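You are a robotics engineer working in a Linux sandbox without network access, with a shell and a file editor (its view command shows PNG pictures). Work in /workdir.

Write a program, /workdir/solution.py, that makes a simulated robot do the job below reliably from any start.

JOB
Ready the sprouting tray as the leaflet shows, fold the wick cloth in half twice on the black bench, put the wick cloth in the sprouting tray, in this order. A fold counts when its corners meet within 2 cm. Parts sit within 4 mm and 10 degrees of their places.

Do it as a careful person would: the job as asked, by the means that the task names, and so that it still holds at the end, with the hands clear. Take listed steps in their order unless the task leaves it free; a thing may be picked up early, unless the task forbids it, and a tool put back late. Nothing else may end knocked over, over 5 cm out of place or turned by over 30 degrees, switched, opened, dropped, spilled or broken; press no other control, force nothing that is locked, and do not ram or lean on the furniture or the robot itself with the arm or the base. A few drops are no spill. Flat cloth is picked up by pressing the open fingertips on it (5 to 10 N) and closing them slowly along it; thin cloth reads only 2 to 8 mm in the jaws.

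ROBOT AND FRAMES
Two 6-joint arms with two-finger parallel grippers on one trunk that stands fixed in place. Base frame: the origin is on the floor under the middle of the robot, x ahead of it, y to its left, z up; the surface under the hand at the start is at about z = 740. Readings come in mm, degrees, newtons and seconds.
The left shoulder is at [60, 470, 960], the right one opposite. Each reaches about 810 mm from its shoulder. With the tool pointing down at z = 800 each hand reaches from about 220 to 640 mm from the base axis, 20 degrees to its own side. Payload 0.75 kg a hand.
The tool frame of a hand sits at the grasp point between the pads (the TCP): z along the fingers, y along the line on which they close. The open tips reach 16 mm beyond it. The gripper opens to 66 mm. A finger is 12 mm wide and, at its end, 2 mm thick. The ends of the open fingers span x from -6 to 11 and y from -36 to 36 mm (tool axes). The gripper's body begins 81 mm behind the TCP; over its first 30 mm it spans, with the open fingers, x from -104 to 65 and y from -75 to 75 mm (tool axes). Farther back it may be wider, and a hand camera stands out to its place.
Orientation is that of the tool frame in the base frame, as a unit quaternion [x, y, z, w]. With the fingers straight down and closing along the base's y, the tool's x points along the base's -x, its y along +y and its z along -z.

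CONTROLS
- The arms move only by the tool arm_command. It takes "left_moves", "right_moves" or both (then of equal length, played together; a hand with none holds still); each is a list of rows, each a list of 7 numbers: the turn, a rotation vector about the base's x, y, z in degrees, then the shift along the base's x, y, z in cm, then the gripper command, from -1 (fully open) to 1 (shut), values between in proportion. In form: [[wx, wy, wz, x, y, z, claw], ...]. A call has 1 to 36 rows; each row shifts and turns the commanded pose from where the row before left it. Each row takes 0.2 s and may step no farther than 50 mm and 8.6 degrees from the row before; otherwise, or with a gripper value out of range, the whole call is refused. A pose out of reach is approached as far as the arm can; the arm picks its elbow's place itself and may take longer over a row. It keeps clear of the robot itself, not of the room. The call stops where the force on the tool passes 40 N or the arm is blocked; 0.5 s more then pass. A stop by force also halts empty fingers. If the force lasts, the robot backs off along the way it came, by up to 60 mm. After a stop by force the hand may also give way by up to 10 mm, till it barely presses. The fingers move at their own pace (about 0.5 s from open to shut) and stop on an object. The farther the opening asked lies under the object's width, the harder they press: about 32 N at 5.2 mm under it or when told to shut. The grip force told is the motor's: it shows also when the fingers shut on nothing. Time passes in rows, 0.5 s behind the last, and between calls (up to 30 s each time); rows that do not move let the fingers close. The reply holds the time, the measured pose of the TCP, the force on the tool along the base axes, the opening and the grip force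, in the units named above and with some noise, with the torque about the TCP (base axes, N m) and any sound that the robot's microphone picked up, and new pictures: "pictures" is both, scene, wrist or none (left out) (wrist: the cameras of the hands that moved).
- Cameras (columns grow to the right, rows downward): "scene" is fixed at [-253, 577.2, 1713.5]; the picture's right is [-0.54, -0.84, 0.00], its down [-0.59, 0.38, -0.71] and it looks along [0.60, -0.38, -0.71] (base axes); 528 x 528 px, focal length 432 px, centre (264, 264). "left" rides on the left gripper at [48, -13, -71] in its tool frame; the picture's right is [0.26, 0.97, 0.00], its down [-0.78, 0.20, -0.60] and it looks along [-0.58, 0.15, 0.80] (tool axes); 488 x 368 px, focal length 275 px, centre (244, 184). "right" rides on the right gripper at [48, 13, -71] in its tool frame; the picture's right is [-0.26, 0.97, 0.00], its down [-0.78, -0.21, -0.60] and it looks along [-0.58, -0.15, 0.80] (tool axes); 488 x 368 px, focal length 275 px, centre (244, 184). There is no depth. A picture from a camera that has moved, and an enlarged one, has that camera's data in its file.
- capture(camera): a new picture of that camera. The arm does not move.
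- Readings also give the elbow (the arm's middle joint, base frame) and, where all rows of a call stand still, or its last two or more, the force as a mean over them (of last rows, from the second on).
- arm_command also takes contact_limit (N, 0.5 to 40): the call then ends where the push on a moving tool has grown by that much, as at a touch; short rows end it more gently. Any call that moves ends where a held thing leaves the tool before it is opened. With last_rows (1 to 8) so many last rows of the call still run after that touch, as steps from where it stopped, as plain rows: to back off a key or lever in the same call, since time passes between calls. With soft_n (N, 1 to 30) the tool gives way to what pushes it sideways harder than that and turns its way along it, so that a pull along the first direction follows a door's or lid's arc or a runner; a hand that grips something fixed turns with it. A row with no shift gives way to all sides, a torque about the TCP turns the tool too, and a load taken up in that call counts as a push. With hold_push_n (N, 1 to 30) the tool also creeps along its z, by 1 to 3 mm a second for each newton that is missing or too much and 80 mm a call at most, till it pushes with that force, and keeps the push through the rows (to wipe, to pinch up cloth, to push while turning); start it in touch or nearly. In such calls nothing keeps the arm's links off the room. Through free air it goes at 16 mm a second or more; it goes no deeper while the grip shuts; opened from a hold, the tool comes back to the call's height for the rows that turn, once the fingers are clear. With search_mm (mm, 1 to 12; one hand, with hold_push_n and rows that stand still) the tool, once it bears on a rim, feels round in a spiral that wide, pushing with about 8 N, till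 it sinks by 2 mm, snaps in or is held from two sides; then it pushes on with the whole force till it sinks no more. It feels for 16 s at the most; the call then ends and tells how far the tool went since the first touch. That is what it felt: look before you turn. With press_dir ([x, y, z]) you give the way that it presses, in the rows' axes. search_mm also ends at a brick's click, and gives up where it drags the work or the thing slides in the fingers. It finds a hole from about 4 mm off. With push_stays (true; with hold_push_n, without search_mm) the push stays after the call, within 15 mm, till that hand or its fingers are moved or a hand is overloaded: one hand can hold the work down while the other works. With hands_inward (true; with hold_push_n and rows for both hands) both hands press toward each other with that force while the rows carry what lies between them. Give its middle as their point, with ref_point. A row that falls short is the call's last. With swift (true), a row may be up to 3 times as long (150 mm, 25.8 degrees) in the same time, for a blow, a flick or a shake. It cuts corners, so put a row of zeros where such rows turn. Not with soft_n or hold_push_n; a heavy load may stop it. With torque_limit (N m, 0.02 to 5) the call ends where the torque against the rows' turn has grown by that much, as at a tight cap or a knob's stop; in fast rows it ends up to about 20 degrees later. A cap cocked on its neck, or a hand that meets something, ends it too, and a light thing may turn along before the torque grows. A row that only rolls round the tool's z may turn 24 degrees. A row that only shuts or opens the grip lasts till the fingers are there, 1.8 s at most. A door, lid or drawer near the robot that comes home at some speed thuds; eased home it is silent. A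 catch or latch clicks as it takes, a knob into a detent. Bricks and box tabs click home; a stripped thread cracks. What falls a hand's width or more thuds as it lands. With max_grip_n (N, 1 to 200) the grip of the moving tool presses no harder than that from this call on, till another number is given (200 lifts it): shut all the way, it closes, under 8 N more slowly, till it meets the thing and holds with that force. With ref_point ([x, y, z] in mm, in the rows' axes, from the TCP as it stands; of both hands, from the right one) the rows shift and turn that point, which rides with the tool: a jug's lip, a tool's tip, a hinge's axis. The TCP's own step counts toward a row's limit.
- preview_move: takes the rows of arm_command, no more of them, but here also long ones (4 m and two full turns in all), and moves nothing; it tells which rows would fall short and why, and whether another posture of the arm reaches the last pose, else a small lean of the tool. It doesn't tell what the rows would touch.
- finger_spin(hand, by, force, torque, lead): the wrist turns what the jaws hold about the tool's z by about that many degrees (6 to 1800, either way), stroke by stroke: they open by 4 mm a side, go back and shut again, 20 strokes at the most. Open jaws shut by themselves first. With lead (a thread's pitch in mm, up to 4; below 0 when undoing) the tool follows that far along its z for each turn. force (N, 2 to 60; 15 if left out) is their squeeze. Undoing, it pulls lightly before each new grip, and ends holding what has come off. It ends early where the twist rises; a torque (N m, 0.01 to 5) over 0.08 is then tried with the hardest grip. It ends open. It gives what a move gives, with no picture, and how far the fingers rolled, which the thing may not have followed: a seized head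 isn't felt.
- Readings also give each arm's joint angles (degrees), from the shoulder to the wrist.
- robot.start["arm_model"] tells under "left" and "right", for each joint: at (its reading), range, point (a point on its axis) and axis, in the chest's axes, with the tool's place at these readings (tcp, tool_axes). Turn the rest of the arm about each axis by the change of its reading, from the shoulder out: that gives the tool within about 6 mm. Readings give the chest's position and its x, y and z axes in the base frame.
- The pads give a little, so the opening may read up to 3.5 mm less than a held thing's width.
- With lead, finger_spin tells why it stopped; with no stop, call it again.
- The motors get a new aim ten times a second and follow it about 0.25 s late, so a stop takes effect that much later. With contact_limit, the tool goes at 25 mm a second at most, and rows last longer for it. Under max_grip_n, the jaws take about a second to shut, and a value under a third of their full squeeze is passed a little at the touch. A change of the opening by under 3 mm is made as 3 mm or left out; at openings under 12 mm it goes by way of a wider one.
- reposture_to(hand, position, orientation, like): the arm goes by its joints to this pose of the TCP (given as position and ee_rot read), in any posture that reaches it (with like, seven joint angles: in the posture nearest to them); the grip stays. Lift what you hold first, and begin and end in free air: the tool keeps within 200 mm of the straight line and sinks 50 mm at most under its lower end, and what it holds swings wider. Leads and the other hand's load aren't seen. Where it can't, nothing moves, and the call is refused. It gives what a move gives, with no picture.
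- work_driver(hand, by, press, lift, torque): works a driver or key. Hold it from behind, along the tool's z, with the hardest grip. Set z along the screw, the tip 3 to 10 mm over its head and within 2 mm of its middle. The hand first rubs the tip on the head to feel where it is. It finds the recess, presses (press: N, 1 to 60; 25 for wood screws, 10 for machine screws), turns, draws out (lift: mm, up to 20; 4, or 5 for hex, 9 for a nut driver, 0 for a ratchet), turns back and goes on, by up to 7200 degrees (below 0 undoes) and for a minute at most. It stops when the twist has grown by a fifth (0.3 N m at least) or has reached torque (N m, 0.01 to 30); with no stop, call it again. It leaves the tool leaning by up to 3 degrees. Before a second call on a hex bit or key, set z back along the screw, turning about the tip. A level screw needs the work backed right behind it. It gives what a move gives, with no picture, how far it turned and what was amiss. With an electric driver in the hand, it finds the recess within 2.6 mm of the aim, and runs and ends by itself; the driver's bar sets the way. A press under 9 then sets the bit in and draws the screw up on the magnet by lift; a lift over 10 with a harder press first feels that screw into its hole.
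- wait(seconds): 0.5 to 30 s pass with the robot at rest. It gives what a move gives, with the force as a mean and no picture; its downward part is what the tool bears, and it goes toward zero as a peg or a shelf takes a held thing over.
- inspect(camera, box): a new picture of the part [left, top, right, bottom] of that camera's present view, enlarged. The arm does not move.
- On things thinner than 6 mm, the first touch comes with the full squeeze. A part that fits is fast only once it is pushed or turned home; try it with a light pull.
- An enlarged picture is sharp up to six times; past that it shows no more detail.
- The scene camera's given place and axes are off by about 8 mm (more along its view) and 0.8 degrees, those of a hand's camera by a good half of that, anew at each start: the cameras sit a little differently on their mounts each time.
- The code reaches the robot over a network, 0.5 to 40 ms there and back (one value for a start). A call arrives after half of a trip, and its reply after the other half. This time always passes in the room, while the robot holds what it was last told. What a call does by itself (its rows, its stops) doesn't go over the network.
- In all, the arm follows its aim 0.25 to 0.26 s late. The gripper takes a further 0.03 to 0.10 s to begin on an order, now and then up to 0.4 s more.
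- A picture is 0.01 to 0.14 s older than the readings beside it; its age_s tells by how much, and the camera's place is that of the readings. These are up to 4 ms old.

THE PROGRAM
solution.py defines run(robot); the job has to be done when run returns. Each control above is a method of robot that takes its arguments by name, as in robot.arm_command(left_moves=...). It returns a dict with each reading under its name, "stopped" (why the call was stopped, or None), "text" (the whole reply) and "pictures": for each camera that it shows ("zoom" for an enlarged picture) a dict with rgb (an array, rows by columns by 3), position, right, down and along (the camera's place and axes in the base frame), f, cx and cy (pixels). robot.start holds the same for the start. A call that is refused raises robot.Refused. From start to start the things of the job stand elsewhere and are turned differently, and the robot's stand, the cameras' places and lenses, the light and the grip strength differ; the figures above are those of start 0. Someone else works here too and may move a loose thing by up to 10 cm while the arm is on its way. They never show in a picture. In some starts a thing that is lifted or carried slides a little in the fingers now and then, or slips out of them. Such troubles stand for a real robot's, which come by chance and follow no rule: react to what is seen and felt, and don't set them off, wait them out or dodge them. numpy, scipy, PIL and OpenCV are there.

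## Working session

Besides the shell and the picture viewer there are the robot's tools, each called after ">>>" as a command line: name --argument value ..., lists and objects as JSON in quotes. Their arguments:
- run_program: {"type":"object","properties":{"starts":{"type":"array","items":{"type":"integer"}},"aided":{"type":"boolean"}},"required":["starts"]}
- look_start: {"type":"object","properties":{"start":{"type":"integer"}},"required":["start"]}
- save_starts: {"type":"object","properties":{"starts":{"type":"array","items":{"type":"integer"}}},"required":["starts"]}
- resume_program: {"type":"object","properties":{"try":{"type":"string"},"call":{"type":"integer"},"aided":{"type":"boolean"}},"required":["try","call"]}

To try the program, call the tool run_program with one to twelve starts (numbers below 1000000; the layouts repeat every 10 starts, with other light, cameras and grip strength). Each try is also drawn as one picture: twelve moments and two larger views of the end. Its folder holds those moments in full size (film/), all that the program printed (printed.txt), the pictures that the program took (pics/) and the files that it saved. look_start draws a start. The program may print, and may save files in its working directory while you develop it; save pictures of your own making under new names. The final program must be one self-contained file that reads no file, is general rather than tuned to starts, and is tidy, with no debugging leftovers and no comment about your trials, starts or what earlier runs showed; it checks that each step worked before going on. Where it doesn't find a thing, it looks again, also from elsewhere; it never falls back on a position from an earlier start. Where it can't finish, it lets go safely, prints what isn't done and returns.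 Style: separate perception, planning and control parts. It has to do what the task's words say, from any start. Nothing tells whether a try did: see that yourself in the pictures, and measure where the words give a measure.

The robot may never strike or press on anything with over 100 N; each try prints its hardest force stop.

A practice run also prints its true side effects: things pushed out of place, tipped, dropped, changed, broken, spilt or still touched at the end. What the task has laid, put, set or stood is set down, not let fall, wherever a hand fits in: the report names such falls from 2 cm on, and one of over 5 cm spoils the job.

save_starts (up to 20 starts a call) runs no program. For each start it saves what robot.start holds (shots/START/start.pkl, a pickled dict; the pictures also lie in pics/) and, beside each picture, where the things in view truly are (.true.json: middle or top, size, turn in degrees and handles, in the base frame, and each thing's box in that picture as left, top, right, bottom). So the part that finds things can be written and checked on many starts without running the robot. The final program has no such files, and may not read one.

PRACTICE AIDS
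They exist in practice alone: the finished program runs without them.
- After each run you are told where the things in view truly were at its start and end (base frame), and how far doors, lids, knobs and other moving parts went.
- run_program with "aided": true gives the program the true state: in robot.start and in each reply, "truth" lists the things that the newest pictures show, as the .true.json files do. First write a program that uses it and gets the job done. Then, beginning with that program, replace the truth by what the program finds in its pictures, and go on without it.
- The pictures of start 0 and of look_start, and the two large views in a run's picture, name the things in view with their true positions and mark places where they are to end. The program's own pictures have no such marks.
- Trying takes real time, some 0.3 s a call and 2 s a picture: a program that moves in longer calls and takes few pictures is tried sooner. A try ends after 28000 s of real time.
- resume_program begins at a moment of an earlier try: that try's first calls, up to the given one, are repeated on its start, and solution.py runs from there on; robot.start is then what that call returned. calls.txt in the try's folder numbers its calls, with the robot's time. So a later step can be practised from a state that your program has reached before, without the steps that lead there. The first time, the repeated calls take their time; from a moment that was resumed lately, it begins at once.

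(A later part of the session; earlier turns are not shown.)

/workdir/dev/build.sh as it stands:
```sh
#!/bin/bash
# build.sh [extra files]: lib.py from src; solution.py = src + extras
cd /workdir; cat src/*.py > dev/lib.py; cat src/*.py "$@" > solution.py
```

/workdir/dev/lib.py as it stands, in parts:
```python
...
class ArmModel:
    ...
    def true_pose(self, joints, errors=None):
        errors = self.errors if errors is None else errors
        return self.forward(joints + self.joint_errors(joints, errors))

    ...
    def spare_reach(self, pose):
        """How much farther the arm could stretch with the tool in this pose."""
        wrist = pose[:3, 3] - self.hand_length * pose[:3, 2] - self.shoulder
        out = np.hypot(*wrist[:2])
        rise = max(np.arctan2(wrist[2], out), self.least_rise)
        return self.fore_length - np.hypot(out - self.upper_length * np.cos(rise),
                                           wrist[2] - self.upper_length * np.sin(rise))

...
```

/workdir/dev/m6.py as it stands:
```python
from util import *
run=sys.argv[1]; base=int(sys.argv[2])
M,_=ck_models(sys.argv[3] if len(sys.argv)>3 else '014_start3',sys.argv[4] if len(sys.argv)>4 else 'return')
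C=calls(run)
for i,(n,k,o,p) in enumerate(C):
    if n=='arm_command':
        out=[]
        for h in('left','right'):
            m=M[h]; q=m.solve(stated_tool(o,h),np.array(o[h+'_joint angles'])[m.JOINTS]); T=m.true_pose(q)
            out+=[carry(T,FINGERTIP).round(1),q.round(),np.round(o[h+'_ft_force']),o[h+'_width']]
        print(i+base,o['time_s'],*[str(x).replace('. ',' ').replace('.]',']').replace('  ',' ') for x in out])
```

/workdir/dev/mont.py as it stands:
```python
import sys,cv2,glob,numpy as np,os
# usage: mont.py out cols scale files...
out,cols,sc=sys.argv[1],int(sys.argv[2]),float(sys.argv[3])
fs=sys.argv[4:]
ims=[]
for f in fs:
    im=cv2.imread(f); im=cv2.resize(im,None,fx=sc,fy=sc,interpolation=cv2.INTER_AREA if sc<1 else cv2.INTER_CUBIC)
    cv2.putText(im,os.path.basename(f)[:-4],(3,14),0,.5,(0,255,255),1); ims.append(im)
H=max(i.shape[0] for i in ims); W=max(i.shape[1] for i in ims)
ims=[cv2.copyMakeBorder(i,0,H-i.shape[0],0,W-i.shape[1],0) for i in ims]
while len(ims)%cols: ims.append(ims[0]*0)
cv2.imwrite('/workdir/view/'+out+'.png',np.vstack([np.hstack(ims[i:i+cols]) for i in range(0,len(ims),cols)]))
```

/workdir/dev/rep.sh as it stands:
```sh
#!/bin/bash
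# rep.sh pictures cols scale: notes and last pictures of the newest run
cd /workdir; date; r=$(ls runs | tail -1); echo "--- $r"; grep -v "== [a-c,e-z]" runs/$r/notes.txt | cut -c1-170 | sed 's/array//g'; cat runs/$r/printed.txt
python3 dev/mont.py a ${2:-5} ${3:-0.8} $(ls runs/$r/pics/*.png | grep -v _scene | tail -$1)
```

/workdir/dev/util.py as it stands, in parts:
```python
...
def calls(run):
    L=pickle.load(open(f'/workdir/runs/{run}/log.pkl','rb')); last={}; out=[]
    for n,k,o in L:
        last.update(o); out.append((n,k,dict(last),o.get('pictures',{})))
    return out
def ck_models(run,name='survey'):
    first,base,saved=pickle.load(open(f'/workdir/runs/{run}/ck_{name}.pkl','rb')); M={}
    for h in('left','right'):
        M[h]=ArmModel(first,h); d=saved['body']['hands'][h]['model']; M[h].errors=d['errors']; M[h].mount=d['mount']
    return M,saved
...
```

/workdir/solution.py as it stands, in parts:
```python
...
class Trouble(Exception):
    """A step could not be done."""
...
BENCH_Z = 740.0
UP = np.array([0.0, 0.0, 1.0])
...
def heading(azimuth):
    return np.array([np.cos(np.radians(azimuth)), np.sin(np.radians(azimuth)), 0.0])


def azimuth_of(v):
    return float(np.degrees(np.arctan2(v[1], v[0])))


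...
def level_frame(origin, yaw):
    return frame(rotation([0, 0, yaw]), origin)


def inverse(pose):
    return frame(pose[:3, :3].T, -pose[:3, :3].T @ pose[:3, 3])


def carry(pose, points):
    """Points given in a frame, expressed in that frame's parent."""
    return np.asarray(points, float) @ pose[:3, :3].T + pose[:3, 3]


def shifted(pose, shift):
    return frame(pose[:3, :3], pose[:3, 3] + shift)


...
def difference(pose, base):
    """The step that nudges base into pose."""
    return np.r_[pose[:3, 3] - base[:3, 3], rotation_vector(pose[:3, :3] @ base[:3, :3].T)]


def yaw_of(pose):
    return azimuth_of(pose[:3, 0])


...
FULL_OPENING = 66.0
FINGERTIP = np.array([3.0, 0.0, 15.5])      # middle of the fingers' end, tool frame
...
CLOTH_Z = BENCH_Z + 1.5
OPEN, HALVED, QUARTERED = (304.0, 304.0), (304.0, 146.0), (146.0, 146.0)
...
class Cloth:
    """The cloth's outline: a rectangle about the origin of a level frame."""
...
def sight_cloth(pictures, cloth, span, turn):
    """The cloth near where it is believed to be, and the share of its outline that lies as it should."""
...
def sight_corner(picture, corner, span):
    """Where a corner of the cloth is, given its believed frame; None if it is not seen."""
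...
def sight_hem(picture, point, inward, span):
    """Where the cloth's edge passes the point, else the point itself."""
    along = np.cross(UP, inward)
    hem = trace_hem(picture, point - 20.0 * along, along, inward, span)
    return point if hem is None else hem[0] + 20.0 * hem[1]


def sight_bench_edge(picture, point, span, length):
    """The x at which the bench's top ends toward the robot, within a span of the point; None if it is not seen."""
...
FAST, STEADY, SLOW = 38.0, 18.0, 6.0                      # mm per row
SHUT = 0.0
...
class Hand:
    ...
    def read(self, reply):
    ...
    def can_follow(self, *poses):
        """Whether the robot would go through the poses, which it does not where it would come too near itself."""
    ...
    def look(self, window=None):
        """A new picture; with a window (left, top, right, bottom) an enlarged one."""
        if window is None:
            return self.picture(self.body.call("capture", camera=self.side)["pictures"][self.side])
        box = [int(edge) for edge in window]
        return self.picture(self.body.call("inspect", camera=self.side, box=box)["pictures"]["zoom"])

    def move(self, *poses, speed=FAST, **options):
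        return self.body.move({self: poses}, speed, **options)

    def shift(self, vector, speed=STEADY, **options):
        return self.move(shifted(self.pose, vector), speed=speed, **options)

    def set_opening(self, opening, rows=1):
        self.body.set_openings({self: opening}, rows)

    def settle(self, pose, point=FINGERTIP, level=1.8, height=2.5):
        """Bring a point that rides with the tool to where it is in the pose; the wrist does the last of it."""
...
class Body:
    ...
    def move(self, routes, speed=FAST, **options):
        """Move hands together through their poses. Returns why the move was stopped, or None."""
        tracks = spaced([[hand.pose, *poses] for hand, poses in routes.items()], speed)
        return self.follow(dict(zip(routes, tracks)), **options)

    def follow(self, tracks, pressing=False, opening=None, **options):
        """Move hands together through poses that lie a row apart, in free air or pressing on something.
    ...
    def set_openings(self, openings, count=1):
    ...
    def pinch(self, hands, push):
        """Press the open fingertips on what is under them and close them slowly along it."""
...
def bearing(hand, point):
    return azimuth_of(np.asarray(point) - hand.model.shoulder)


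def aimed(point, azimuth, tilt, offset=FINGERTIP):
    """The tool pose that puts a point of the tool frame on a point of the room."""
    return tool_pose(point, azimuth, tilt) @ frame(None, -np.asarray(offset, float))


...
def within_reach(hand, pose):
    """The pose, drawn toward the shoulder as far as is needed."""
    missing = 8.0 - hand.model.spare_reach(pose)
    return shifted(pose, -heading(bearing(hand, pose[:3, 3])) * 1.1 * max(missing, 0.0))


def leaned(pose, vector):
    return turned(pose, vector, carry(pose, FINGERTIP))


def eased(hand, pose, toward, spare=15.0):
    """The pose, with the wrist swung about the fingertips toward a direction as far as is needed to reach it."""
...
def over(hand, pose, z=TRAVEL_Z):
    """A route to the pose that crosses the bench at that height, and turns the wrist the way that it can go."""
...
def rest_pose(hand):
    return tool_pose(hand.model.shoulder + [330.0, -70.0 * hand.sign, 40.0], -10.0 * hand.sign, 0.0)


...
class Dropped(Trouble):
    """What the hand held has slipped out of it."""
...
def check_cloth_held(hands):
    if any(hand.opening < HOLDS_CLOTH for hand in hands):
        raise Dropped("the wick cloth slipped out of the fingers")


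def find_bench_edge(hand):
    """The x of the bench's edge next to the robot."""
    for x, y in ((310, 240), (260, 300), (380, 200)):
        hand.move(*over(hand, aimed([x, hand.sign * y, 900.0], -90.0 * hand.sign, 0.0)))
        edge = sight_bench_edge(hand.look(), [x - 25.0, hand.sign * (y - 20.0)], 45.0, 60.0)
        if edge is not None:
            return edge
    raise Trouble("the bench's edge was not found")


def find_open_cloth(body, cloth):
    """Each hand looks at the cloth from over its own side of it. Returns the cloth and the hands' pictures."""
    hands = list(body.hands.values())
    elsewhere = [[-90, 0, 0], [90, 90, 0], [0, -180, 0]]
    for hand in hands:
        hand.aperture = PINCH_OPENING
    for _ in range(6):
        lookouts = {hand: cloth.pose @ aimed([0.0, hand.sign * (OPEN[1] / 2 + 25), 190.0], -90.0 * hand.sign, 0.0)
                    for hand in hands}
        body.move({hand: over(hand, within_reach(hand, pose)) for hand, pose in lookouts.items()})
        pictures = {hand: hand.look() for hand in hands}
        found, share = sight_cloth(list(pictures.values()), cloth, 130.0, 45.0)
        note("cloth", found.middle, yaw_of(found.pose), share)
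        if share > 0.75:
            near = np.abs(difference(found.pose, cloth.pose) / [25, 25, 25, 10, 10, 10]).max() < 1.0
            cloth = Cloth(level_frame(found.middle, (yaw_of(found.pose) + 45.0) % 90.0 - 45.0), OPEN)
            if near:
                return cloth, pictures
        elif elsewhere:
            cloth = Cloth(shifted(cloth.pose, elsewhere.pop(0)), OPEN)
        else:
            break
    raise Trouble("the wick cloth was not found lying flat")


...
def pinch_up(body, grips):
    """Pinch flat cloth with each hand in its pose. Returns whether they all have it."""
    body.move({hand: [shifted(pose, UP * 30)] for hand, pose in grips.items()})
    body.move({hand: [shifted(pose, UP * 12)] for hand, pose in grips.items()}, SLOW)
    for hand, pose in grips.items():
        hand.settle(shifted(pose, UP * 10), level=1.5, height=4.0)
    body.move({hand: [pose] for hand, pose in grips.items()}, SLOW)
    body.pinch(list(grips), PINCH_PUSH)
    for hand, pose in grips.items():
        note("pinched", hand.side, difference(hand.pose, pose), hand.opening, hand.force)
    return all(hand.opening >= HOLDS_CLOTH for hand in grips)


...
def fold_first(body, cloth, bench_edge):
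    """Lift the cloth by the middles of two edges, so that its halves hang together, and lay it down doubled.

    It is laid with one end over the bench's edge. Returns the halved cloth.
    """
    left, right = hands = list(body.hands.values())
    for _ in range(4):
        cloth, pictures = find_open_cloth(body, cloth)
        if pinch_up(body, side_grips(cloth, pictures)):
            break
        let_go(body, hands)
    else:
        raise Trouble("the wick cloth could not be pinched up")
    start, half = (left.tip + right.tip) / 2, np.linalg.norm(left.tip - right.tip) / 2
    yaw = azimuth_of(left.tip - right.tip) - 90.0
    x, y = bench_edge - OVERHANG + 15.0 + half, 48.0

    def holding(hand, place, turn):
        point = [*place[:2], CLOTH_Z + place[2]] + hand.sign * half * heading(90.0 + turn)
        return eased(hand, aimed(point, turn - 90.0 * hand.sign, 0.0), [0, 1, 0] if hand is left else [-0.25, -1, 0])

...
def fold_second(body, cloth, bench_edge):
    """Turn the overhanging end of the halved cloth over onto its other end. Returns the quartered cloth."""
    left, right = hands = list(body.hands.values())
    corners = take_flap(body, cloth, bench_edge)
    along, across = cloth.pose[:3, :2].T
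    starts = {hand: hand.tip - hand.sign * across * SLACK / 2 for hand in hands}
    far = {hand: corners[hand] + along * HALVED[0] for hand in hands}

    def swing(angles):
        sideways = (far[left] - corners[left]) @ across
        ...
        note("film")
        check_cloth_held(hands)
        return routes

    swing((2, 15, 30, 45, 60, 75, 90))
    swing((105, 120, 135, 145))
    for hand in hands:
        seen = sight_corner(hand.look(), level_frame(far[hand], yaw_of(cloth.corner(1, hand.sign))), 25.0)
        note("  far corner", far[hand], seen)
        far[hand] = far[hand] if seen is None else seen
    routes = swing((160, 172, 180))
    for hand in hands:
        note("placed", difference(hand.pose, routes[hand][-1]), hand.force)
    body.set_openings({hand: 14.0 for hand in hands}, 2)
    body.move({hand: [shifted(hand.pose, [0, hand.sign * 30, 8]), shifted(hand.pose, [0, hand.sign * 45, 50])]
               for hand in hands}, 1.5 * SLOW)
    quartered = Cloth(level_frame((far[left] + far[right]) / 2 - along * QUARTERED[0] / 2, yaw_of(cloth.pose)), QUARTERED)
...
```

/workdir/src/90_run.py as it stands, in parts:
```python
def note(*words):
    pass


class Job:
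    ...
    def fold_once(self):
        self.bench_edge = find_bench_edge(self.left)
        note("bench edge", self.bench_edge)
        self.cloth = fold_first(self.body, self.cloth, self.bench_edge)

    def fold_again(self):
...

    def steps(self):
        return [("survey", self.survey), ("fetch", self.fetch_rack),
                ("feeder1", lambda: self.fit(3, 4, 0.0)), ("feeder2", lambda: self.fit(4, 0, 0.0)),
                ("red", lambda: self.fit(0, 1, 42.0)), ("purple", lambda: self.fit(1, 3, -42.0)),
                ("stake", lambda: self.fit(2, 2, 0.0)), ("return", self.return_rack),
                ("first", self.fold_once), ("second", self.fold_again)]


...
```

```bash
cd /workdir; cp src/80_cloth.py dev/old_80_cloth_v1.py; cat > src/80_cloth.py <<'EOF'
# ============================================================================
# The job: folding the cloth and laying it in the tray
# ============================================================================

PINCH_OPENING = 46.0
PINCH_PUSH = 8.0
SLIDE_PUSH = 4.0
HOLDS_CLOTH = 0.5       # the least opening of jaws with cloth in them
OVERHANG = 26.0         # of the cloth over the bench's edge, where the fingers can take it by its faces
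FLAP_LEAN = 40.0
SLACK = 12.0            # given to the cloth between the hands
SPRING = 7.0            # how far the turned half creeps on when it is let go


def check_cloth_held(hands):
    if any(hand.opening < HOLDS_CLOTH for hand in hands):
        raise Dropped("the wick cloth slipped out of the fingers")


def find_bench_edge(hand):
    """The x of the bench's edge next to the robot."""
    for x, y in ((310, 240), (260, 300), (380, 200)):
        hand.move(*over(hand, aimed([x, hand.sign * y, 900.0], -90.0 * hand.sign, 0.0)))
        edge = sight_bench_edge(hand.look(), [x - 25.0, hand.sign * (y - 20.0)], 45.0, 60.0)
        if edge is not None:
            return edge
    raise Trouble("the bench's edge was not found")


def find_open_cloth(body, cloth):
    """Each hand looks at the cloth from over its own side of it. Returns the cloth and the hands' pictures."""
    hands = list(body.hands.values())
    elsewhere = [[-90, 0, 0], [90, 90, 0], [0, -180, 0]]
    for hand in hands:
        hand.aperture = PINCH_OPENING
    for _ in range(6):
        lookouts = {hand: cloth.pose @ aimed([0.0, hand.sign * (OPEN[1] / 2 + 25), 190.0], -90.0 * hand.sign, 0.0)
                    for hand in hands}
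        body.move({hand: over(hand, within_reach(hand, pose)) for hand, pose in lookouts.items()})
        pictures = {hand: hand.look() for hand in hands}
        found, share = sight_cloth(list(pictures.values()), cloth, 130.0, 45.0)
        note("cloth", found.middle, yaw_of(found.pose), share)
        if share > 0.75:
            near = np.abs(difference(found.pose, cloth.pose) / [25, 25, 25, 10, 10, 10]).max() < 1.0
            cloth = Cloth(level_frame(found.middle, (yaw_of(found.pose) + 45.0) % 90.0 - 45.0), OPEN)
            if near:
                return cloth, pictures
        elif elsewhere:
            cloth = Cloth(shifted(cloth.pose, elsewhere.pop(0)), OPEN)
        else:
            break
    raise Trouble("the wick cloth was not found lying flat")


def corner_place(picture, corner, span):
    """Where a corner is by this picture, else where it is believed to be."""
    place = sight_corner(picture, corner, span)
    note("  corner", corner[:3, 3], place)
    return corner[:3, 3] if place is None else place


def side_grip(hand, cloth, picture):
    """The pose in which a hand pinches the middle of the edge on its own side."""
    near, far = (corner_place(picture, cloth.corner(along, hand.sign), 16.0) for along in (-1, 1))
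    inward = heading(azimuth_of(far - near) - 90.0 * hand.sign)
    hem = sight_hem(picture, (near + far) / 2, inward, 14.0)
    note("  hem", hem)
    return eased(hand, aimed(hem + 10.0 * inward + UP, azimuth_of(inward), 0.0), -inward, 20.0)


def pinch_up(body, grips):
    """Pinch flat cloth with each hand in its pose. Returns whether they all have it."""
    body.move({hand: [shifted(pose, UP * 30)] for hand, pose in grips.items()})
    body.move({hand: [shifted(pose, UP * 12)] for hand, pose in grips.items()}, SLOW)
    for hand, pose in grips.items():
        hand.settle(shifted(pose, UP * 10), level=1.5, height=4.0)
    body.move({hand: [pose] for hand, pose in grips.items()}, SLOW)
    body.pinch(list(grips), PINCH_PUSH)
    for hand, pose in grips.items():
        note("pinched", hand.side, difference(hand.pose, pose), hand.opening, hand.force)
    return all(hand.opening >= HOLDS_CLOTH for hand in grips)


def let_go(body, hands, rise=70.0):
    body.set_openings({hand: 24.0 for hand in hands})
    body.move({hand: [within_reach(hand, shifted(hand.pose, UP * rise))] for hand in hands}, 2 * SLOW)


def fold_first(body, cloth, corner):
    """Lift the cloth by the middles of two edges, so that its halves hang together, and lay it down doubled.

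    It is laid away from the robot, with the crease on the left and two of its corners at the given place.
    Returns the halved cloth.
    """
    left, right = hands = list(body.hands.values())
    for _ in range(4):
        cloth, pictures = find_open_cloth(body, cloth)
        if pinch_up(body, {hand: side_grip(hand, cloth, picture) for hand, picture in pictures.items()}):
            break
        let_go(body, hands)
    else:
        raise Trouble("the wick cloth could not be pinched up")
    start, half = (left.tip + right.tip) / 2, np.linalg.norm(left.tip - right.tip) / 2
    yaw = azimuth_of(left.tip - right.tip) - 90.0
    x, y = corner[0] + 15.0 + half, corner[1] - 30.0

    def holding(hand, place, turn):
        point = [*place[:2], CLOTH_Z + place[2]] + hand.sign * half * heading(90.0 + turn)
        return eased(hand, aimed(point, turn - 90.0 * hand.sign, 0.0), [0, 1, 0] if hand is left else [-0.8, -1, 0])

    lifting = [((*start[:2], 60), yaw), ((x + 35, y + 100, 160), 10), ((x, y + 80, 160), 50), ((x, y + 48, 160), 90),
               ((x, y, 155), 90)]
    laying = [((x, y + gone, height), 90) for gone, height in ((25, 127), (80, 75), (140, 18), (168, 8))]
    for path in (lifting, laying):
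        body.move({hand: [holding(hand, *stage) for stage in path] for hand in hands}, STEADY, pressing=True)
        note("film")
        check_cloth_held(hands)
    let_go(body, hands)
    halved = Cloth(level_frame([x, y + 105.0, CLOTH_Z], 0.0), HALVED)
    for hand in hands:
        hand.aperture = FULL_OPENING
    body.move({hand: [holding(hand, (x, y + 95, 150), 90)] for hand in hands})
    halved, share = sight_cloth([hand.look() for hand in hands], halved, 50.0, 15.0)
    note("halved", halved.middle, yaw_of(halved.pose), share)
    return halved


def flap_pose(hand, point, spin, lean=FLAP_LEAN, tilt=0.0):
    """The hand reaches in from its side of the cloth, rolled about its own axis by the spin."""
    return eased(hand, leaned(aimed(point, hand.sign * spin, tilt), [-hand.sign * lean, 0, 0]), [-1, 0, 0], 5.0)


def take_overhang(body, corners, bench_edge):
    """Each hand takes a corner that hangs over the bench's edge by its faces. Returns where the corners were.

    The right hand's corner is one of loose layers; the left hand's is on a crease.
    """
    bite, height = {"left": 18.0, "right": 26.0}, {"left": 3.0, "right": 0.0}
    routes = {}
    for hand, corner in corners.items():
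        hand.aperture = 52.0
        routes[hand] = over(hand, flap_pose(hand, corner[:3, 3] + [16.0, hand.sign * 30.0, 48.0], 0.0), 850.0)
        routes[hand][1] = shifted(routes[hand][1], [0, hand.sign * 110.0 * (len(corners) - 1), 0])
    body.move(routes)
    places, grips = {}, {}
    for hand, corner in corners.items():
        picture = hand.look()
        place = corner_place(picture, corner, 22.0)
        edge = sight_bench_edge(picture, [bench_edge, place[1] + hand.sign * 25.0], 12.0, 36.0) or bench_edge
        side = sight_hem(picture, np.array([edge + 18.0, place[1], CLOTH_Z]), heading(-90.0 * hand.sign), 16.0)
        note("  edge", edge, side)
        places[hand] = np.r_[place[0], side[1:]]
        point = [edge - 19.0, side[1] - hand.sign * bite[hand.side], BENCH_Z + height[hand.side]]
        for lean, tilt in ((42.0, 3.0), (42.0, 0.0), (34.0, 0.0), (26.0, 0.0)):
            grips[hand] = flap_pose(hand, point, 0.0, lean, tilt)
            if hand.can_follow(shifted(grips[hand], [-5.0, hand.sign * 30.0, -3.0])):
                break
        note("  lean", lean, tilt)
    beside = {hand: shifted(pose, [-2.0, hand.sign * 30.0, 2.0]) for hand, pose in grips.items()}
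    body.move({hand: [shifted(pose, UP * 30), pose] for hand, pose in beside.items()}, 1.5 * SLOW)
    body.move({hand: [pose] for hand, pose in grips.items()}, SLOW)
    for hand, pose in grips.items():
        note("at", difference(hand.pose, pose), hand.force); hand.look()
    body.set_openings({hand: SHUT for hand in corners}, 4)
    for hand in corners:
        note("closed", hand.opening); hand.look()
    check_cloth_held(corners)
    return places


def fold_second(body, cloth, bench_edge):
    """Turn the overhanging end of the halved cloth over onto its other end. Returns the quartered cloth."""
    left, right = hands = list(body.hands.values())
    corners = take_overhang(body, {hand: cloth.corner(-1, hand.sign) for hand in hands}, bench_edge)
    along, across = cloth.pose[:3, :2].T
    starts = {hand: hand.tip - hand.sign * across * SLACK / 2 for hand in hands}
    far = {hand: corners[hand] + along * (HALVED[0] - 10.0) for hand in hands}

    def swing(angles):
        sideways = (far[right] - corners[right]) @ across
        routes = {}
        for hand in hands:
            forward = (far[hand] + corners[hand] - 2 * starts[hand]) @ along - SPRING
            travel = forward * along + sideways * across + UP * 20.0
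            routes[hand] = []
            for angle in angles:
                point = starts[hand] + travel * (1 - np.cos(np.radians(angle))) / 2 + UP * 110 * np.sin(np.radians(angle))
                spin = np.interp(angle, (0, 90, 130, 160, 180), (0, 85, 138, 150, 153))
                lean = np.interp(angle, (0, 60, 95, 130), (FLAP_LEAN, 62, 62, FLAP_LEAN))
                routes[hand].append(flap_pose(hand, point, spin, lean))
        body.move(routes, STEADY, pressing=True)
        note("swing", *(difference(hand.pose, routes[hand][-1])[:3] for hand in hands))
        note("film")
        check_cloth_held(hands)

    swing((2, 15, 30, 45, 60, 75, 90, 105, 120, 130))
    pictures = {hand: hand.look() for hand in hands}
    for hand, other in ((left, right), (right, left)):
        corner = level_frame(far[hand], yaw_of(cloth.corner(1, hand.sign)))
        seen = sight_corner(pictures[hand], corner, 25.0)
        note("  far corner", far[hand], seen, sight_corner(pictures[other], corner, 25.0))
        far[hand] = corner_place(pictures[other], corner, 25.0) if seen is None else seen
    swing((145, 160, 172, 180))
    for hand in hands:
        hand.look()
    body.set_openings({hand: 16.0 for hand in hands})
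    body.move({hand: [shifted(hand.pose, [0, hand.sign * 28, 8]), shifted(hand.pose, [0, hand.sign * 36, 60])]
               for hand in hands}, 1.5 * SLOW)
    quartered = Cloth(level_frame((far[left] + far[right]) / 2 - along * QUARTERED[0] / 2, yaw_of(cloth.pose)), QUARTERED)
    right.aperture = PINCH_OPENING
    body.move({left: over(left, rest_pose(left)),
               right: over(right, quartered.pose @ aimed([0.0, -70.0, 130.0], 90.0, 0.0), 870.0)})
    quartered, share = sight_cloth([right.look()], quartered, 30.0, 10.0)
    note("quartered", quartered.middle, yaw_of(quartered.pose), share)
    return quartered


def slide_cloth(hand, corner, goal):
    """Press the open fingertips on the quartered cloth, and slide its loose corner from one frame to another."""
    touch = level_frame([0, 0, 0], -45.0) @ aimed([56.0, 48.0, 3.0], 0.0, 0.0)
    start, end = (eased(hand, pose @ touch, -heading(bearing(hand, pose[:3, 3]))) for pose in (corner, goal))
    hand.aperture = PINCH_OPENING
    hand.move(shifted(start, UP * 35))
    hand.move(start, speed=SLOW)
    hand.load = -SLIDE_PUSH
    hand.body.follow({hand: [hand.pose] * 2}, pressing=True)
    note("pressed", difference(hand.pose, start), hand.force); hand.look()
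    end = shifted(end, hand.tip - carry(start, FINGERTIP))
    hand.move(end, speed=12.0, pressing=True)
    note("slid", difference(hand.pose, end), hand.force); hand.look()
    hand.move(shifted(end, (carry(end, FINGERTIP) - hand.tip) * [1, 1, 0]), speed=SLOW, pressing=True)
    note("slid", difference(hand.pose, end), hand.force)
    hand.body.follow({hand: [hand.pose] * 2}, pressing=True)
    hand.load = 0.0
    hand.shift(UP * 30, SLOW)


def put_in_tray(hand, cloth, tray, bench_edge):
    """Take the quartered cloth by its four loose corners and draw it over the rim into the basin."""
    basin = tray.pose @ level_frame([-131.5, 0.0, 4.0], 0.0)

    def trail(distance, height):
        return carry(basin, np.array([40.0, -62.0, height]) + distance * heading(126.0))

    corner = cloth.corner(1, -1)
    corner = level_frame(corner_place(hand.look(), corner, 20.0), yaw_of(corner))
    goal = level_frame([bench_edge - OVERHANG, np.clip(trail(260, 0)[1] + 80.0, -160.0, -80.0), CLOTH_Z], 45.0)
    slide_cloth(hand, corner, goal)
    take_overhang(hand.body, {hand: goal}, bench_edge)
    start, turn = hand.tip, 90.0 + yaw_of(basin)

    def drawing(point, azimuth, lean):
        return leaned(aimed(point, azimuth, 0.0), heading(azimuth) * lean)

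    hand.move(drawing(start + [0, -15, 20], 5, 42), drawing(start + [12, -60, 45], 30, 35),
              drawing(trail(250, 48), 0.75 * turn, 30), speed=STEADY, pressing=True)
    hand.look(); note("film", (400, -250, 760))
    hand.move(drawing(trail(170, 48), turn, 25), speed=STEADY, pressing=True)
    hand.look(); note("film", (400, -300, 760))
    hand.move(drawing(trail(70, 36), turn, 15), drawing(trail(0, 11), turn, 0), speed=STEADY, pressing=True)
    hand.look(); note("film", (450, -380, 760))
    check_cloth_held([hand])
    hand.set_opening(18.0)
    hand.move(shifted(hand.pose, basin[:3, :3] @ [14, 0, 12]), shifted(hand.pose, basin[:3, :3] @ [14, 0, 60]), speed=1.5 * SLOW)
    hand.aperture = FULL_OPENING
    hand.move(basin @ aimed([0.0, -70.0, 160.0], 90.0, 0.0))
    laid, share = sight_cloth([hand.look()], Cloth(shifted(basin, UP * 2), QUARTERED), 50.0, 30.0)
    note("laid", carry(inverse(basin), laid.middle), yaw_of(laid.pose) - yaw_of(basin), share)
    note("film", (450, -380, 760))
EOF
python3 - <<'EOF'
p='src/90_run.py'; s=open(p).read()
s=s.replace('''        self.cloth = fold_first(self.body, self.cloth, self.bench_edge)
''','''        feeder = carry(self.tray.pose, [*self.tray.sockets[0].at, 0.0])
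        self.cloth = fold_first(self.body, self.cloth, (self.bench_edge - OVERHANG, max(-130.0, feeder[1] + 155.0)))
''')
s=s.replace('''    def steps(self):''','''    def put_away(self):
        put_in_tray(self.right, self.cloth, self.tray, self.bench_edge)

    def steps(self):''')
s=s.replace('''("second", self.fold_again)]''','''("second", self.fold_again), ("put", self.put_away)]''')
open(p,'w').write(s)
EOF
cat > dev/cfg.py <<'EOF'
RESUME=('014_start3','return'); PLAN=['first','second','put']; FILM=True
EOF
dev/build.sh dev/debug.py dev/cfg.py; python3 -c "import ast;ast.parse(open('solution.py').read())"
```

```text
(no output)
```

```bash
cd /workdir; python3 - <<'EOF'
p='src/80_cloth.py'; s=open(p).read()
s=s.replace("end = shifted(end, hand.tip - carry(start, FINGERTIP))","end = shifted(end, goal[:3, :3] @ corner[:3, :3].T @ (hand.tip - carry(start, FINGERTIP)))")
s=s.replace("aimed([0.0, -70.0, 130.0], 90.0, 0.0)","aimed([0.0, -60.0, 170.0], 90.0, 0.0)").replace("aimed([0.0, -70.0, 160.0], 90.0, 0.0)","aimed([0.0, -60.0, 170.0], 90.0, 0.0)")
open(p,'w').write(s)
EOF
dev/build.sh dev/debug.py dev/cfg.py
```

```text
(no output)
```

>>> resume_program --try "014_start3" --call 169 --aided true

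```text
start 3: the program ran to its end; ended at 292 s after 35 calls; force stops 0; side effects: wick cloth is still touched; picture: runs/058_start3/film.png
truly, at the start (base frame, mm): sprouting tray middle [488.0, -394.0, 753.0], turned -87.0 degrees; drip feeder middle [664.0, 218.0, 789.0], turned -105.0 degrees; dial thermometer middle [479.0, 269.0, 769.0], turned -105.0 degrees; name stake middle [571.0, 244.0, 774.0], turned -105.0 degrees; moisture meter middle [525.0, 256.0, 769.0], turned -105.0 degrees; drip feeder middle [618.0, 231.0, 789.0], turned -105.0 degrees; wick cloth middle [486.0, -56.0, 740.0], its own corners [[325.0, 97.0, 741.0], [333.0, -206.0, 741.0], [637.0, -203.0, 741.0], [629.0, 99.0, 741.0]], 100% lying open; black bench top [615.0, -95.0, 740.0], turned -90.0 degrees; sprouting tray top [466.0, -395.0, 744.0], turned -87.0 degrees
truly, at the end (base frame, mm): sprouting tray middle [486.0, -394.0, 753.0], turned -87.0 degrees; drip feeder middle [591.0, -296.0, 789.0], turned -86.0 degrees; dial thermometer middle [593.0, -342.0, 769.0], turned -86.0 degrees; name stake middle [596.0, -388.0, 774.0], turned -87.0 degrees; moisture meter middle [598.0, -434.0, 769.0], turned -88.0 degrees; drip feeder middle [601.0, -479.0, 789.0], turned -87.0 degrees; wick cloth middle [377.0, -138.0, 745.0], its own corners [[265.0, -120.0, 707.0], [516.0, -166.0, 741.0], [524.0, -147.0, 741.0], [259.0, -128.0, 715.0]], 36% lying open; black bench top [615.0, -95.0, 740.0], turned -90.0 degrees; sprouting tray top [465.0, -395.0, 744.0], turned -87.0 degrees; socket block middle [570.0, 246.0, 753.0], turned -105.0 degrees
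Traceback (most recent call last):
  File "solution.py", line 1800, in run
    steps[name]() if name in steps else globals()[name](job)
    ~~~~~~~~~~~^^
  File "solution.py", line 1716, in fold_again
    self.cloth = fold_second(self.body, self.cloth, self.bench_edge)
                 ~~~~~~~~~~~^^^^^^^^^^^^^^^^^^^^^^^^^^^^^^^^^^^^^^^^
  File "solution.py", line 1581, in fold_second
    corners = take_overhang(body, {hand: cloth.corner(-1, hand.sign) for hand in hands}, bench_edge)
  File "solution.py", line 1574, in take_overhang
    check_cloth_held(corners)
    ~~~~~~~~~~~~~~~~^^^^^^^^^
  File "solution.py", line 1424, in check_cloth_held
    raise Dropped("the wick cloth slipped out of the fingers")
<run_path>.Dropped: the wick cloth slipped out of the fingers
```

```bash
cd /workdir; dev/rep.sh 35 7 0.6
```

```text
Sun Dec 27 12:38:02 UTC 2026
--- 058_start3
[171 238s]    TRUE [[322,93,741],[333,-206,741],[637,-202,741],[626,100,741]] top 743 open 1.00 spread 432
[171 238s] bench edge 270.00
[174 242s] cloth [482.8 -55.6 741.5] 2.21 1.00
[174 242s]   corner [325.   90.4 741.5] [323.7  96.7 741.5]
[174 242s]   corner [628.8 102.2 741.5] [630.  105.6 741.5]
[174 242s]   hem [477.   95.6 741.5]
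[174 242s]   corner [ 336.8 -213.4  741.5] [ 333.3 -204.2  741.5]
[174 242s]   corner [ 640.6 -201.6  741.5] [ 637.9 -198.2  741.5]
[174 242s]   hem [ 485.7 -207.1  741.5]
[181 260s] pinched left [-0.2 -0.2 -1.6  0.2  0.  -0.3] 3.20 [-2.9  3.1 10.9]
[181 260s] pinched right [-0.7  0.6 -1.1  0.   0.1  0.1] 2.00 [-1.1 -0.2  9.2]
[184 269s]    TRUE [[241,-165,758],[543,-172,758],[547,-157,757],[246,-163,761]] top 906 open 0.08 spread 306
[185 270s]    text: left hand out of reach, approached as far as the arm can: row 1 (row 1: the arm is stretched; short by 6.0 mm and 3.0 degrees)
[186 270s]    TRUE [[242,-161,759],[544,-169,760],[549,-151,759],[247,-155,763]] top 908 open 0.09 spread 307
[190 276s]    TRUE [[240,-150,715],[527,-162,741],[532,-143,741],[240,-161,730]] top 763 open 0.37 spread 293
[191 276s] halved [ 406.1 -113.4  741.5] -14.00 0.00
[192 276s] == done first 
[194 284s]   corner [276.3  -5.8 741.5] None
[194 284s]   edge 269.00 [287.   -5.8 741.5]
[195 284s]   lean 42.00 3.00
[196 284s]   corner [ 241.  -147.5  741.5] None
[196 284s]   edge 270.00 [ 288.  -147.5  741.5]
[197 284s]   lean 42.00 3.00
[199 289s] at [ 1.2  1.   0.2  0.2 -0.5 -0.3] [-2.6  6.2  3.6]
[200 289s]    TRUE [[256,-126,707],[524,-164,741],[531,-145,741],[249,-133,717]] top 764 open 0.35 spread 282
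[200 289s] at [-4.2 -1.9 -2.  -0.3 -0.1  0.3] [-7.7 -4.6  5.1]
[202 292s] closed 0.00
[203 292s]    TRUE [[265,-120,707],[516,-166,741],[524,-147,741],[259,-128,715]] top 765 open 0.36 spread 266
[203 292s] closed 1.60
Traceback (most recent call last):
  File "solution.py", line 1800, in run
    steps[name]() if name in steps else globals()[name](job)
    ~~~~~~~~~~~^^
  File "solution.py", line 1716, in fold_again
    self.cloth = fold_second(self.body, self.cloth, self.bench_edge)
                 ~~~~~~~~~~~^^^^^^^^^^^^^^^^^^^^^^^^^^^^^^^^^^^^^^^^
  File "solution.py", line 1581, in fold_second
    corners = take_overhang(body, {hand: cloth.corner(-1, hand.sign) for hand in hands}, bench_edge)
  File "solution.py", line 1574, in take_overhang
    check_cloth_held(corners)
    ~~~~~~~~~~~~~~~~^^^^^^^^^
  File "solution.py", line 1424, in check_cloth_held
    raise Dropped("the wick cloth slipped out of the fingers")
<run_path>.Dropped: the wick cloth slipped out of the fingers
```

View /workdir/view/a.png

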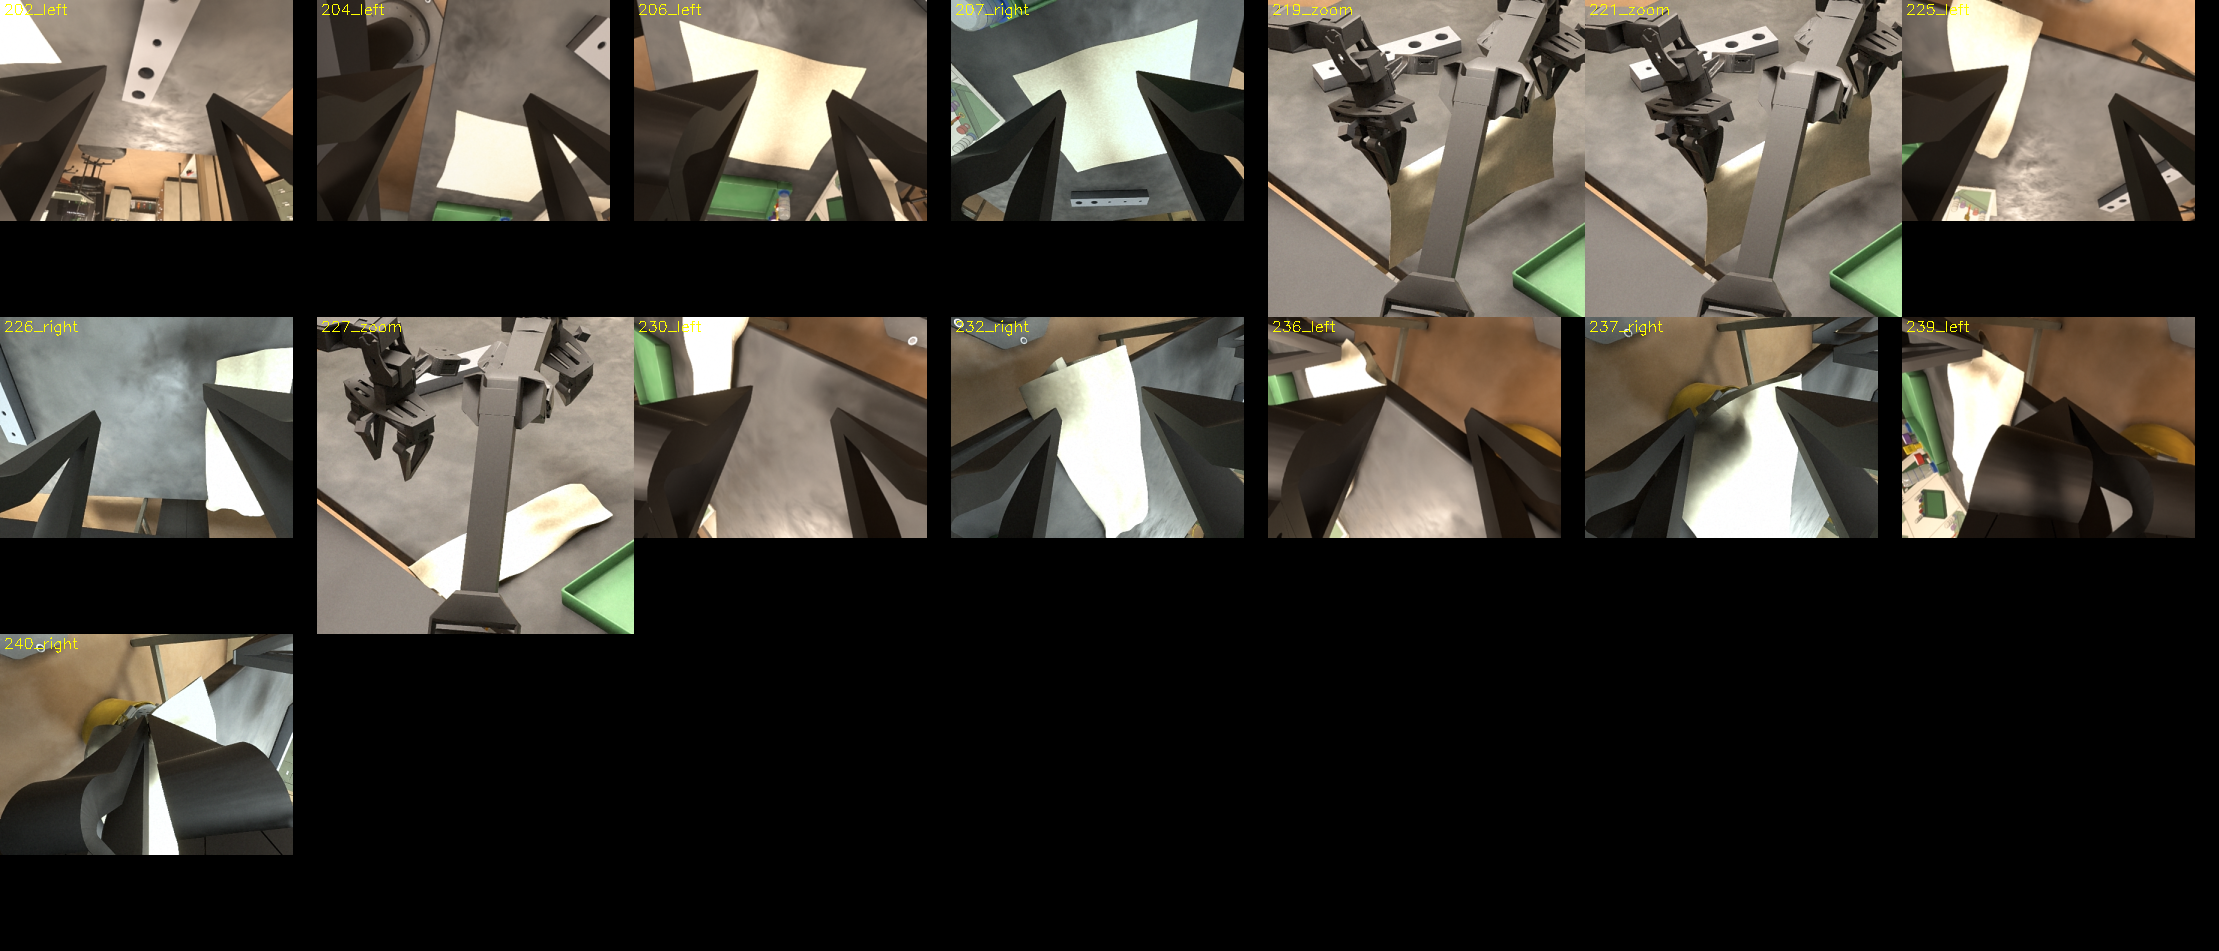

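```bash
cd /workdir/dev; python3 m6.py 058_start3 169 | sed -n 9,16p; python3 -c "
from util import *
C=calls('058_start3'); M,_=ck_models('014_start3','return')
for i in (13,14,16):
    n,k,o,p=C[i]; print(i+169,n,{a:(np.round(b,2).tolist()[:2],len(b)) if isinstance(b,list) else b for a,b in k.items()}); print(o['text'][-500:]); print()
    m=M['left']; q=np.array(o['left_joint angles'])[m.JOINTS]; print(m.spare_reach(m.true_pose(q)), m.spare_reach(m.forward(q)), m.errors, m.limits.tolist(), m.upper_length,m.fore_length)
for h in M: 
    m=M[h]
    for e in (10,15,20,25,30,35,40,50):
        q=np.array([0,50.,e,0,60,0]); print(h,e,round(m.spare_reach(m.forward(q)),1),round(m.spare_reach(m.true_pose(q)),1))
"
```

```text
181 259.7 [477.1 85.5 740.9] [ 43 59 51  1 70 -47] [-3 3 11] 3.2 [ 484.8 -196.6 741.4] [ 33 47 77 -1 57 -62] [-1 -0 9] 2.0
182 267.8 [ 262.9 -109.6 899 ] [69 57 26 4 89 67] [-4 14 -2] 1.6 [ 540 -112.7 894.9] [ 36  53  33  2  89 -147] [-13 -9 -1] 1.6
183 269.4 [ 263.8 -161.4 893.1] [70 61 20 8 78 68] [-4 12 -0] 1.6 [ 541.6 -158.4 891.9] [ 33  54  32  0  97 -151] [-12 -6 -1] 1.6
185 270.3 [ 265 -159.5 895 ] [70 64 15 7 81 69] [-2 8 1] 1.6 [ 542.6 -155  893.8] [ 33  57  26  1 100 -151] [-12 -8 -2] 1.6
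187 272.3 [ 264.9 -158.4 887.7] [70 64 16 7 81 69] [ 2 -8 -3] 24.0 [ 542.5 -153.8 894.2] [ 33  57  25  1 100 -151] [-12 -8 -1] 24.0
188 274.7 [ 253.8 -132.9 955.7] [70 50 31 7 81 69] [ 6 -17  2] 24.0 [ 520.4 -167.7 953.7] [ 33  49  30  1 105 -151] [ 2 0 -4] 24.0
189 276.5 [256.9 -65.3 897.5] [70 51 37 1 92 68] [-2 3 1] 66.0 [539.3 -65.9 889.9] [ 39  50  41  2  74 -145] [3 3 2] 65.6
193 283.9 [289  25.4 793.5] [ 53 29 113 82 24 -21] [ 0 -1 3] 52.0 [ 256.8 -177.7 805.5] [ 38 13 139 81 32 -41] [ 1 -0 3] 51.6
182 arm_command {'left_moves': ([[-1.91, -2.1, -0.03, 0.64, -0.77, 3.31, 1.0], [-0.38, -0.09, 0.25, 0.09, -0.08, 1.66, 1.0]], 36), 'right_moves': ([[1.02, -2.07, 0.24, 0.83, 0.48, 2.74, 1.0], [-0.11, -0.21, 0.24, 0.02, 0.04, 1.55, 1.0]], 36)}
, 910.0]
right_ee_rot: [0.999, 0.023, 0.021, -0.038]
right_ft_force: [-13.4, -8.9, -1.0]
right_wrist_torque: [-0.02, -0.06, -0.12]
right_width: 1.6
right_gripper_force: 33.2
right_joint angles: [35.6, 53.3, 0.0, 33.3, 2.2, 88.9, -147.1]
right_elbow: [283.8, -308.9, 1090.8]
left joints allow a turn about the tool's z of: [240.0, -100.0]
right joints allow a turn about the tool's z of: [320.0, -20.0]
chest position: [-0.0, 0.0, 959.9]
chest axes: [[1.0, 0.0, 0.0], [0.0, 1.0, 0.0], [0.0, 0.0, 1.0]]

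4.643865730049811 4.612655154414028 [-0.01 -0.25  0.21 -0.77 -0.36  1.47  0.34 -0.16] [[-175.0, 175.0], [-104.0, 70.0], [2.0, 178.0], [-175.0, 175.0], [-105.0, 126.0], [-175.0, 175.0]] 305.88664567123567 299.9464285501663
183 arm_command {'left_moves': ([[-3.0, 0.28, 0.96, -0.13, -1.27, -0.08, 1.0], [-3.15, -0.01, -0.13, -0.01, -1.18, -0.22, 1.0]], 5), 'right_moves': ([[-1.32, 0.68, 0.32, 0.48, -1.3, -0.08, 1.0], [-1.67, 1.38, -0.04, 0.02, -1.25, -0.1, 1.0]], 5)}
3, 907.9]
right_ee_rot: [0.999, 0.032, -0.022, 0.009]
right_ft_force: [-12.0, -6.5, -1.4]
right_wrist_torque: [0.09, -0.05, -0.11]
right_width: 1.6
right_gripper_force: 33.3
right_joint angles: [32.6, 54.4, 0.0, 31.5, 0.3, 96.8, -151.1]
right_elbow: [294.9, -319.9, 1085.9]
left joints allow a turn about the tool's z of: [240.0, -100.0]
right joints allow a turn about the tool's z of: [320.0, -20.0]
chest position: [-0.0, 0.0, 959.9]
chest axes: [[1.0, 0.0, 0.0], [0.0, 1.0, 0.0], [0.0, 0.0, 1.0]]

1.7727749160462736 1.7547266127912735 [-0.01 -0.25  0.21 -0.77 -0.36  1.47  0.34 -0.16] [[-175.0, 175.0], [-104.0, 70.0], [2.0, 178.0], [-175.0, 175.0], [-105.0, 126.0], [-175.0, 175.0]] 305.88664567123567 299.9464285501663
185 arm_command {'left_moves': ([[3.73, -0.98, 0.58, 0.68, 0.4, 0.43, 1.0], [1.86, 0.24, 0.13, 0.15, 1.16, -1.02, 1.0]], 16), 'right_moves': ([[1.04, 0.77, 0.4, -0.21, 1.0, 0.18, 1.0], [0.56, -1.47, 0.01, -0.04, 0.96, -0.98, 1.0]], 16)}
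, 909.8]
right_ee_rot: [0.999, 0.032, -0.029, 0.007]
right_ft_force: [-12.3, -7.5, -1.9]
right_wrist_torque: [-0.03, -0.09, 0.04]
right_width: 1.6
right_gripper_force: 32.8
right_joint angles: [32.6, 57.2, 0.0, 25.7, 1.0, 100.2, -150.9]
right_elbow: [299.9, -316.9, 1072.0]
left joints allow a turn about the tool's z of: [240.0, -100.0]
right joints allow a turn about the tool's z of: [320.0, -20.0]
chest position: [-0.0, 0.0, 959.9]
chest axes: [[1.0, 0.0, 0.0], [0.0, 1.0, 0.0], [0.0, 0.0, 1.0]]

0.49175528129552504 0.4836793381955431 [-0.01 -0.25  0.21 -0.77 -0.36  1.47  0.34 -0.16] [[-175.0, 175.0], [-104.0, 70.0], [2.0, 178.0], [-175.0, 175.0], [-105.0, 126.0], [-175.0, 175.0]] 305.88664567123567 299.9464285501663
left 10 0.1 0.1
left 15 0.4 0.4
left 20 1.9 1.9
left 25 4.5 4.5
left 30 8.2 8.3
left 35 13.1 13.1
left 40 19.1 19.2
left 50 34.5 34.5
right 10 0.1 0.1
right 15 0.4 0.5
right 20 1.9 2.0
right 25 4.5 4.7
right 30 8.2 8.6
right 35 13.1 13.5
right 40 19.1 19.6
right 50 34.5 35.2
```

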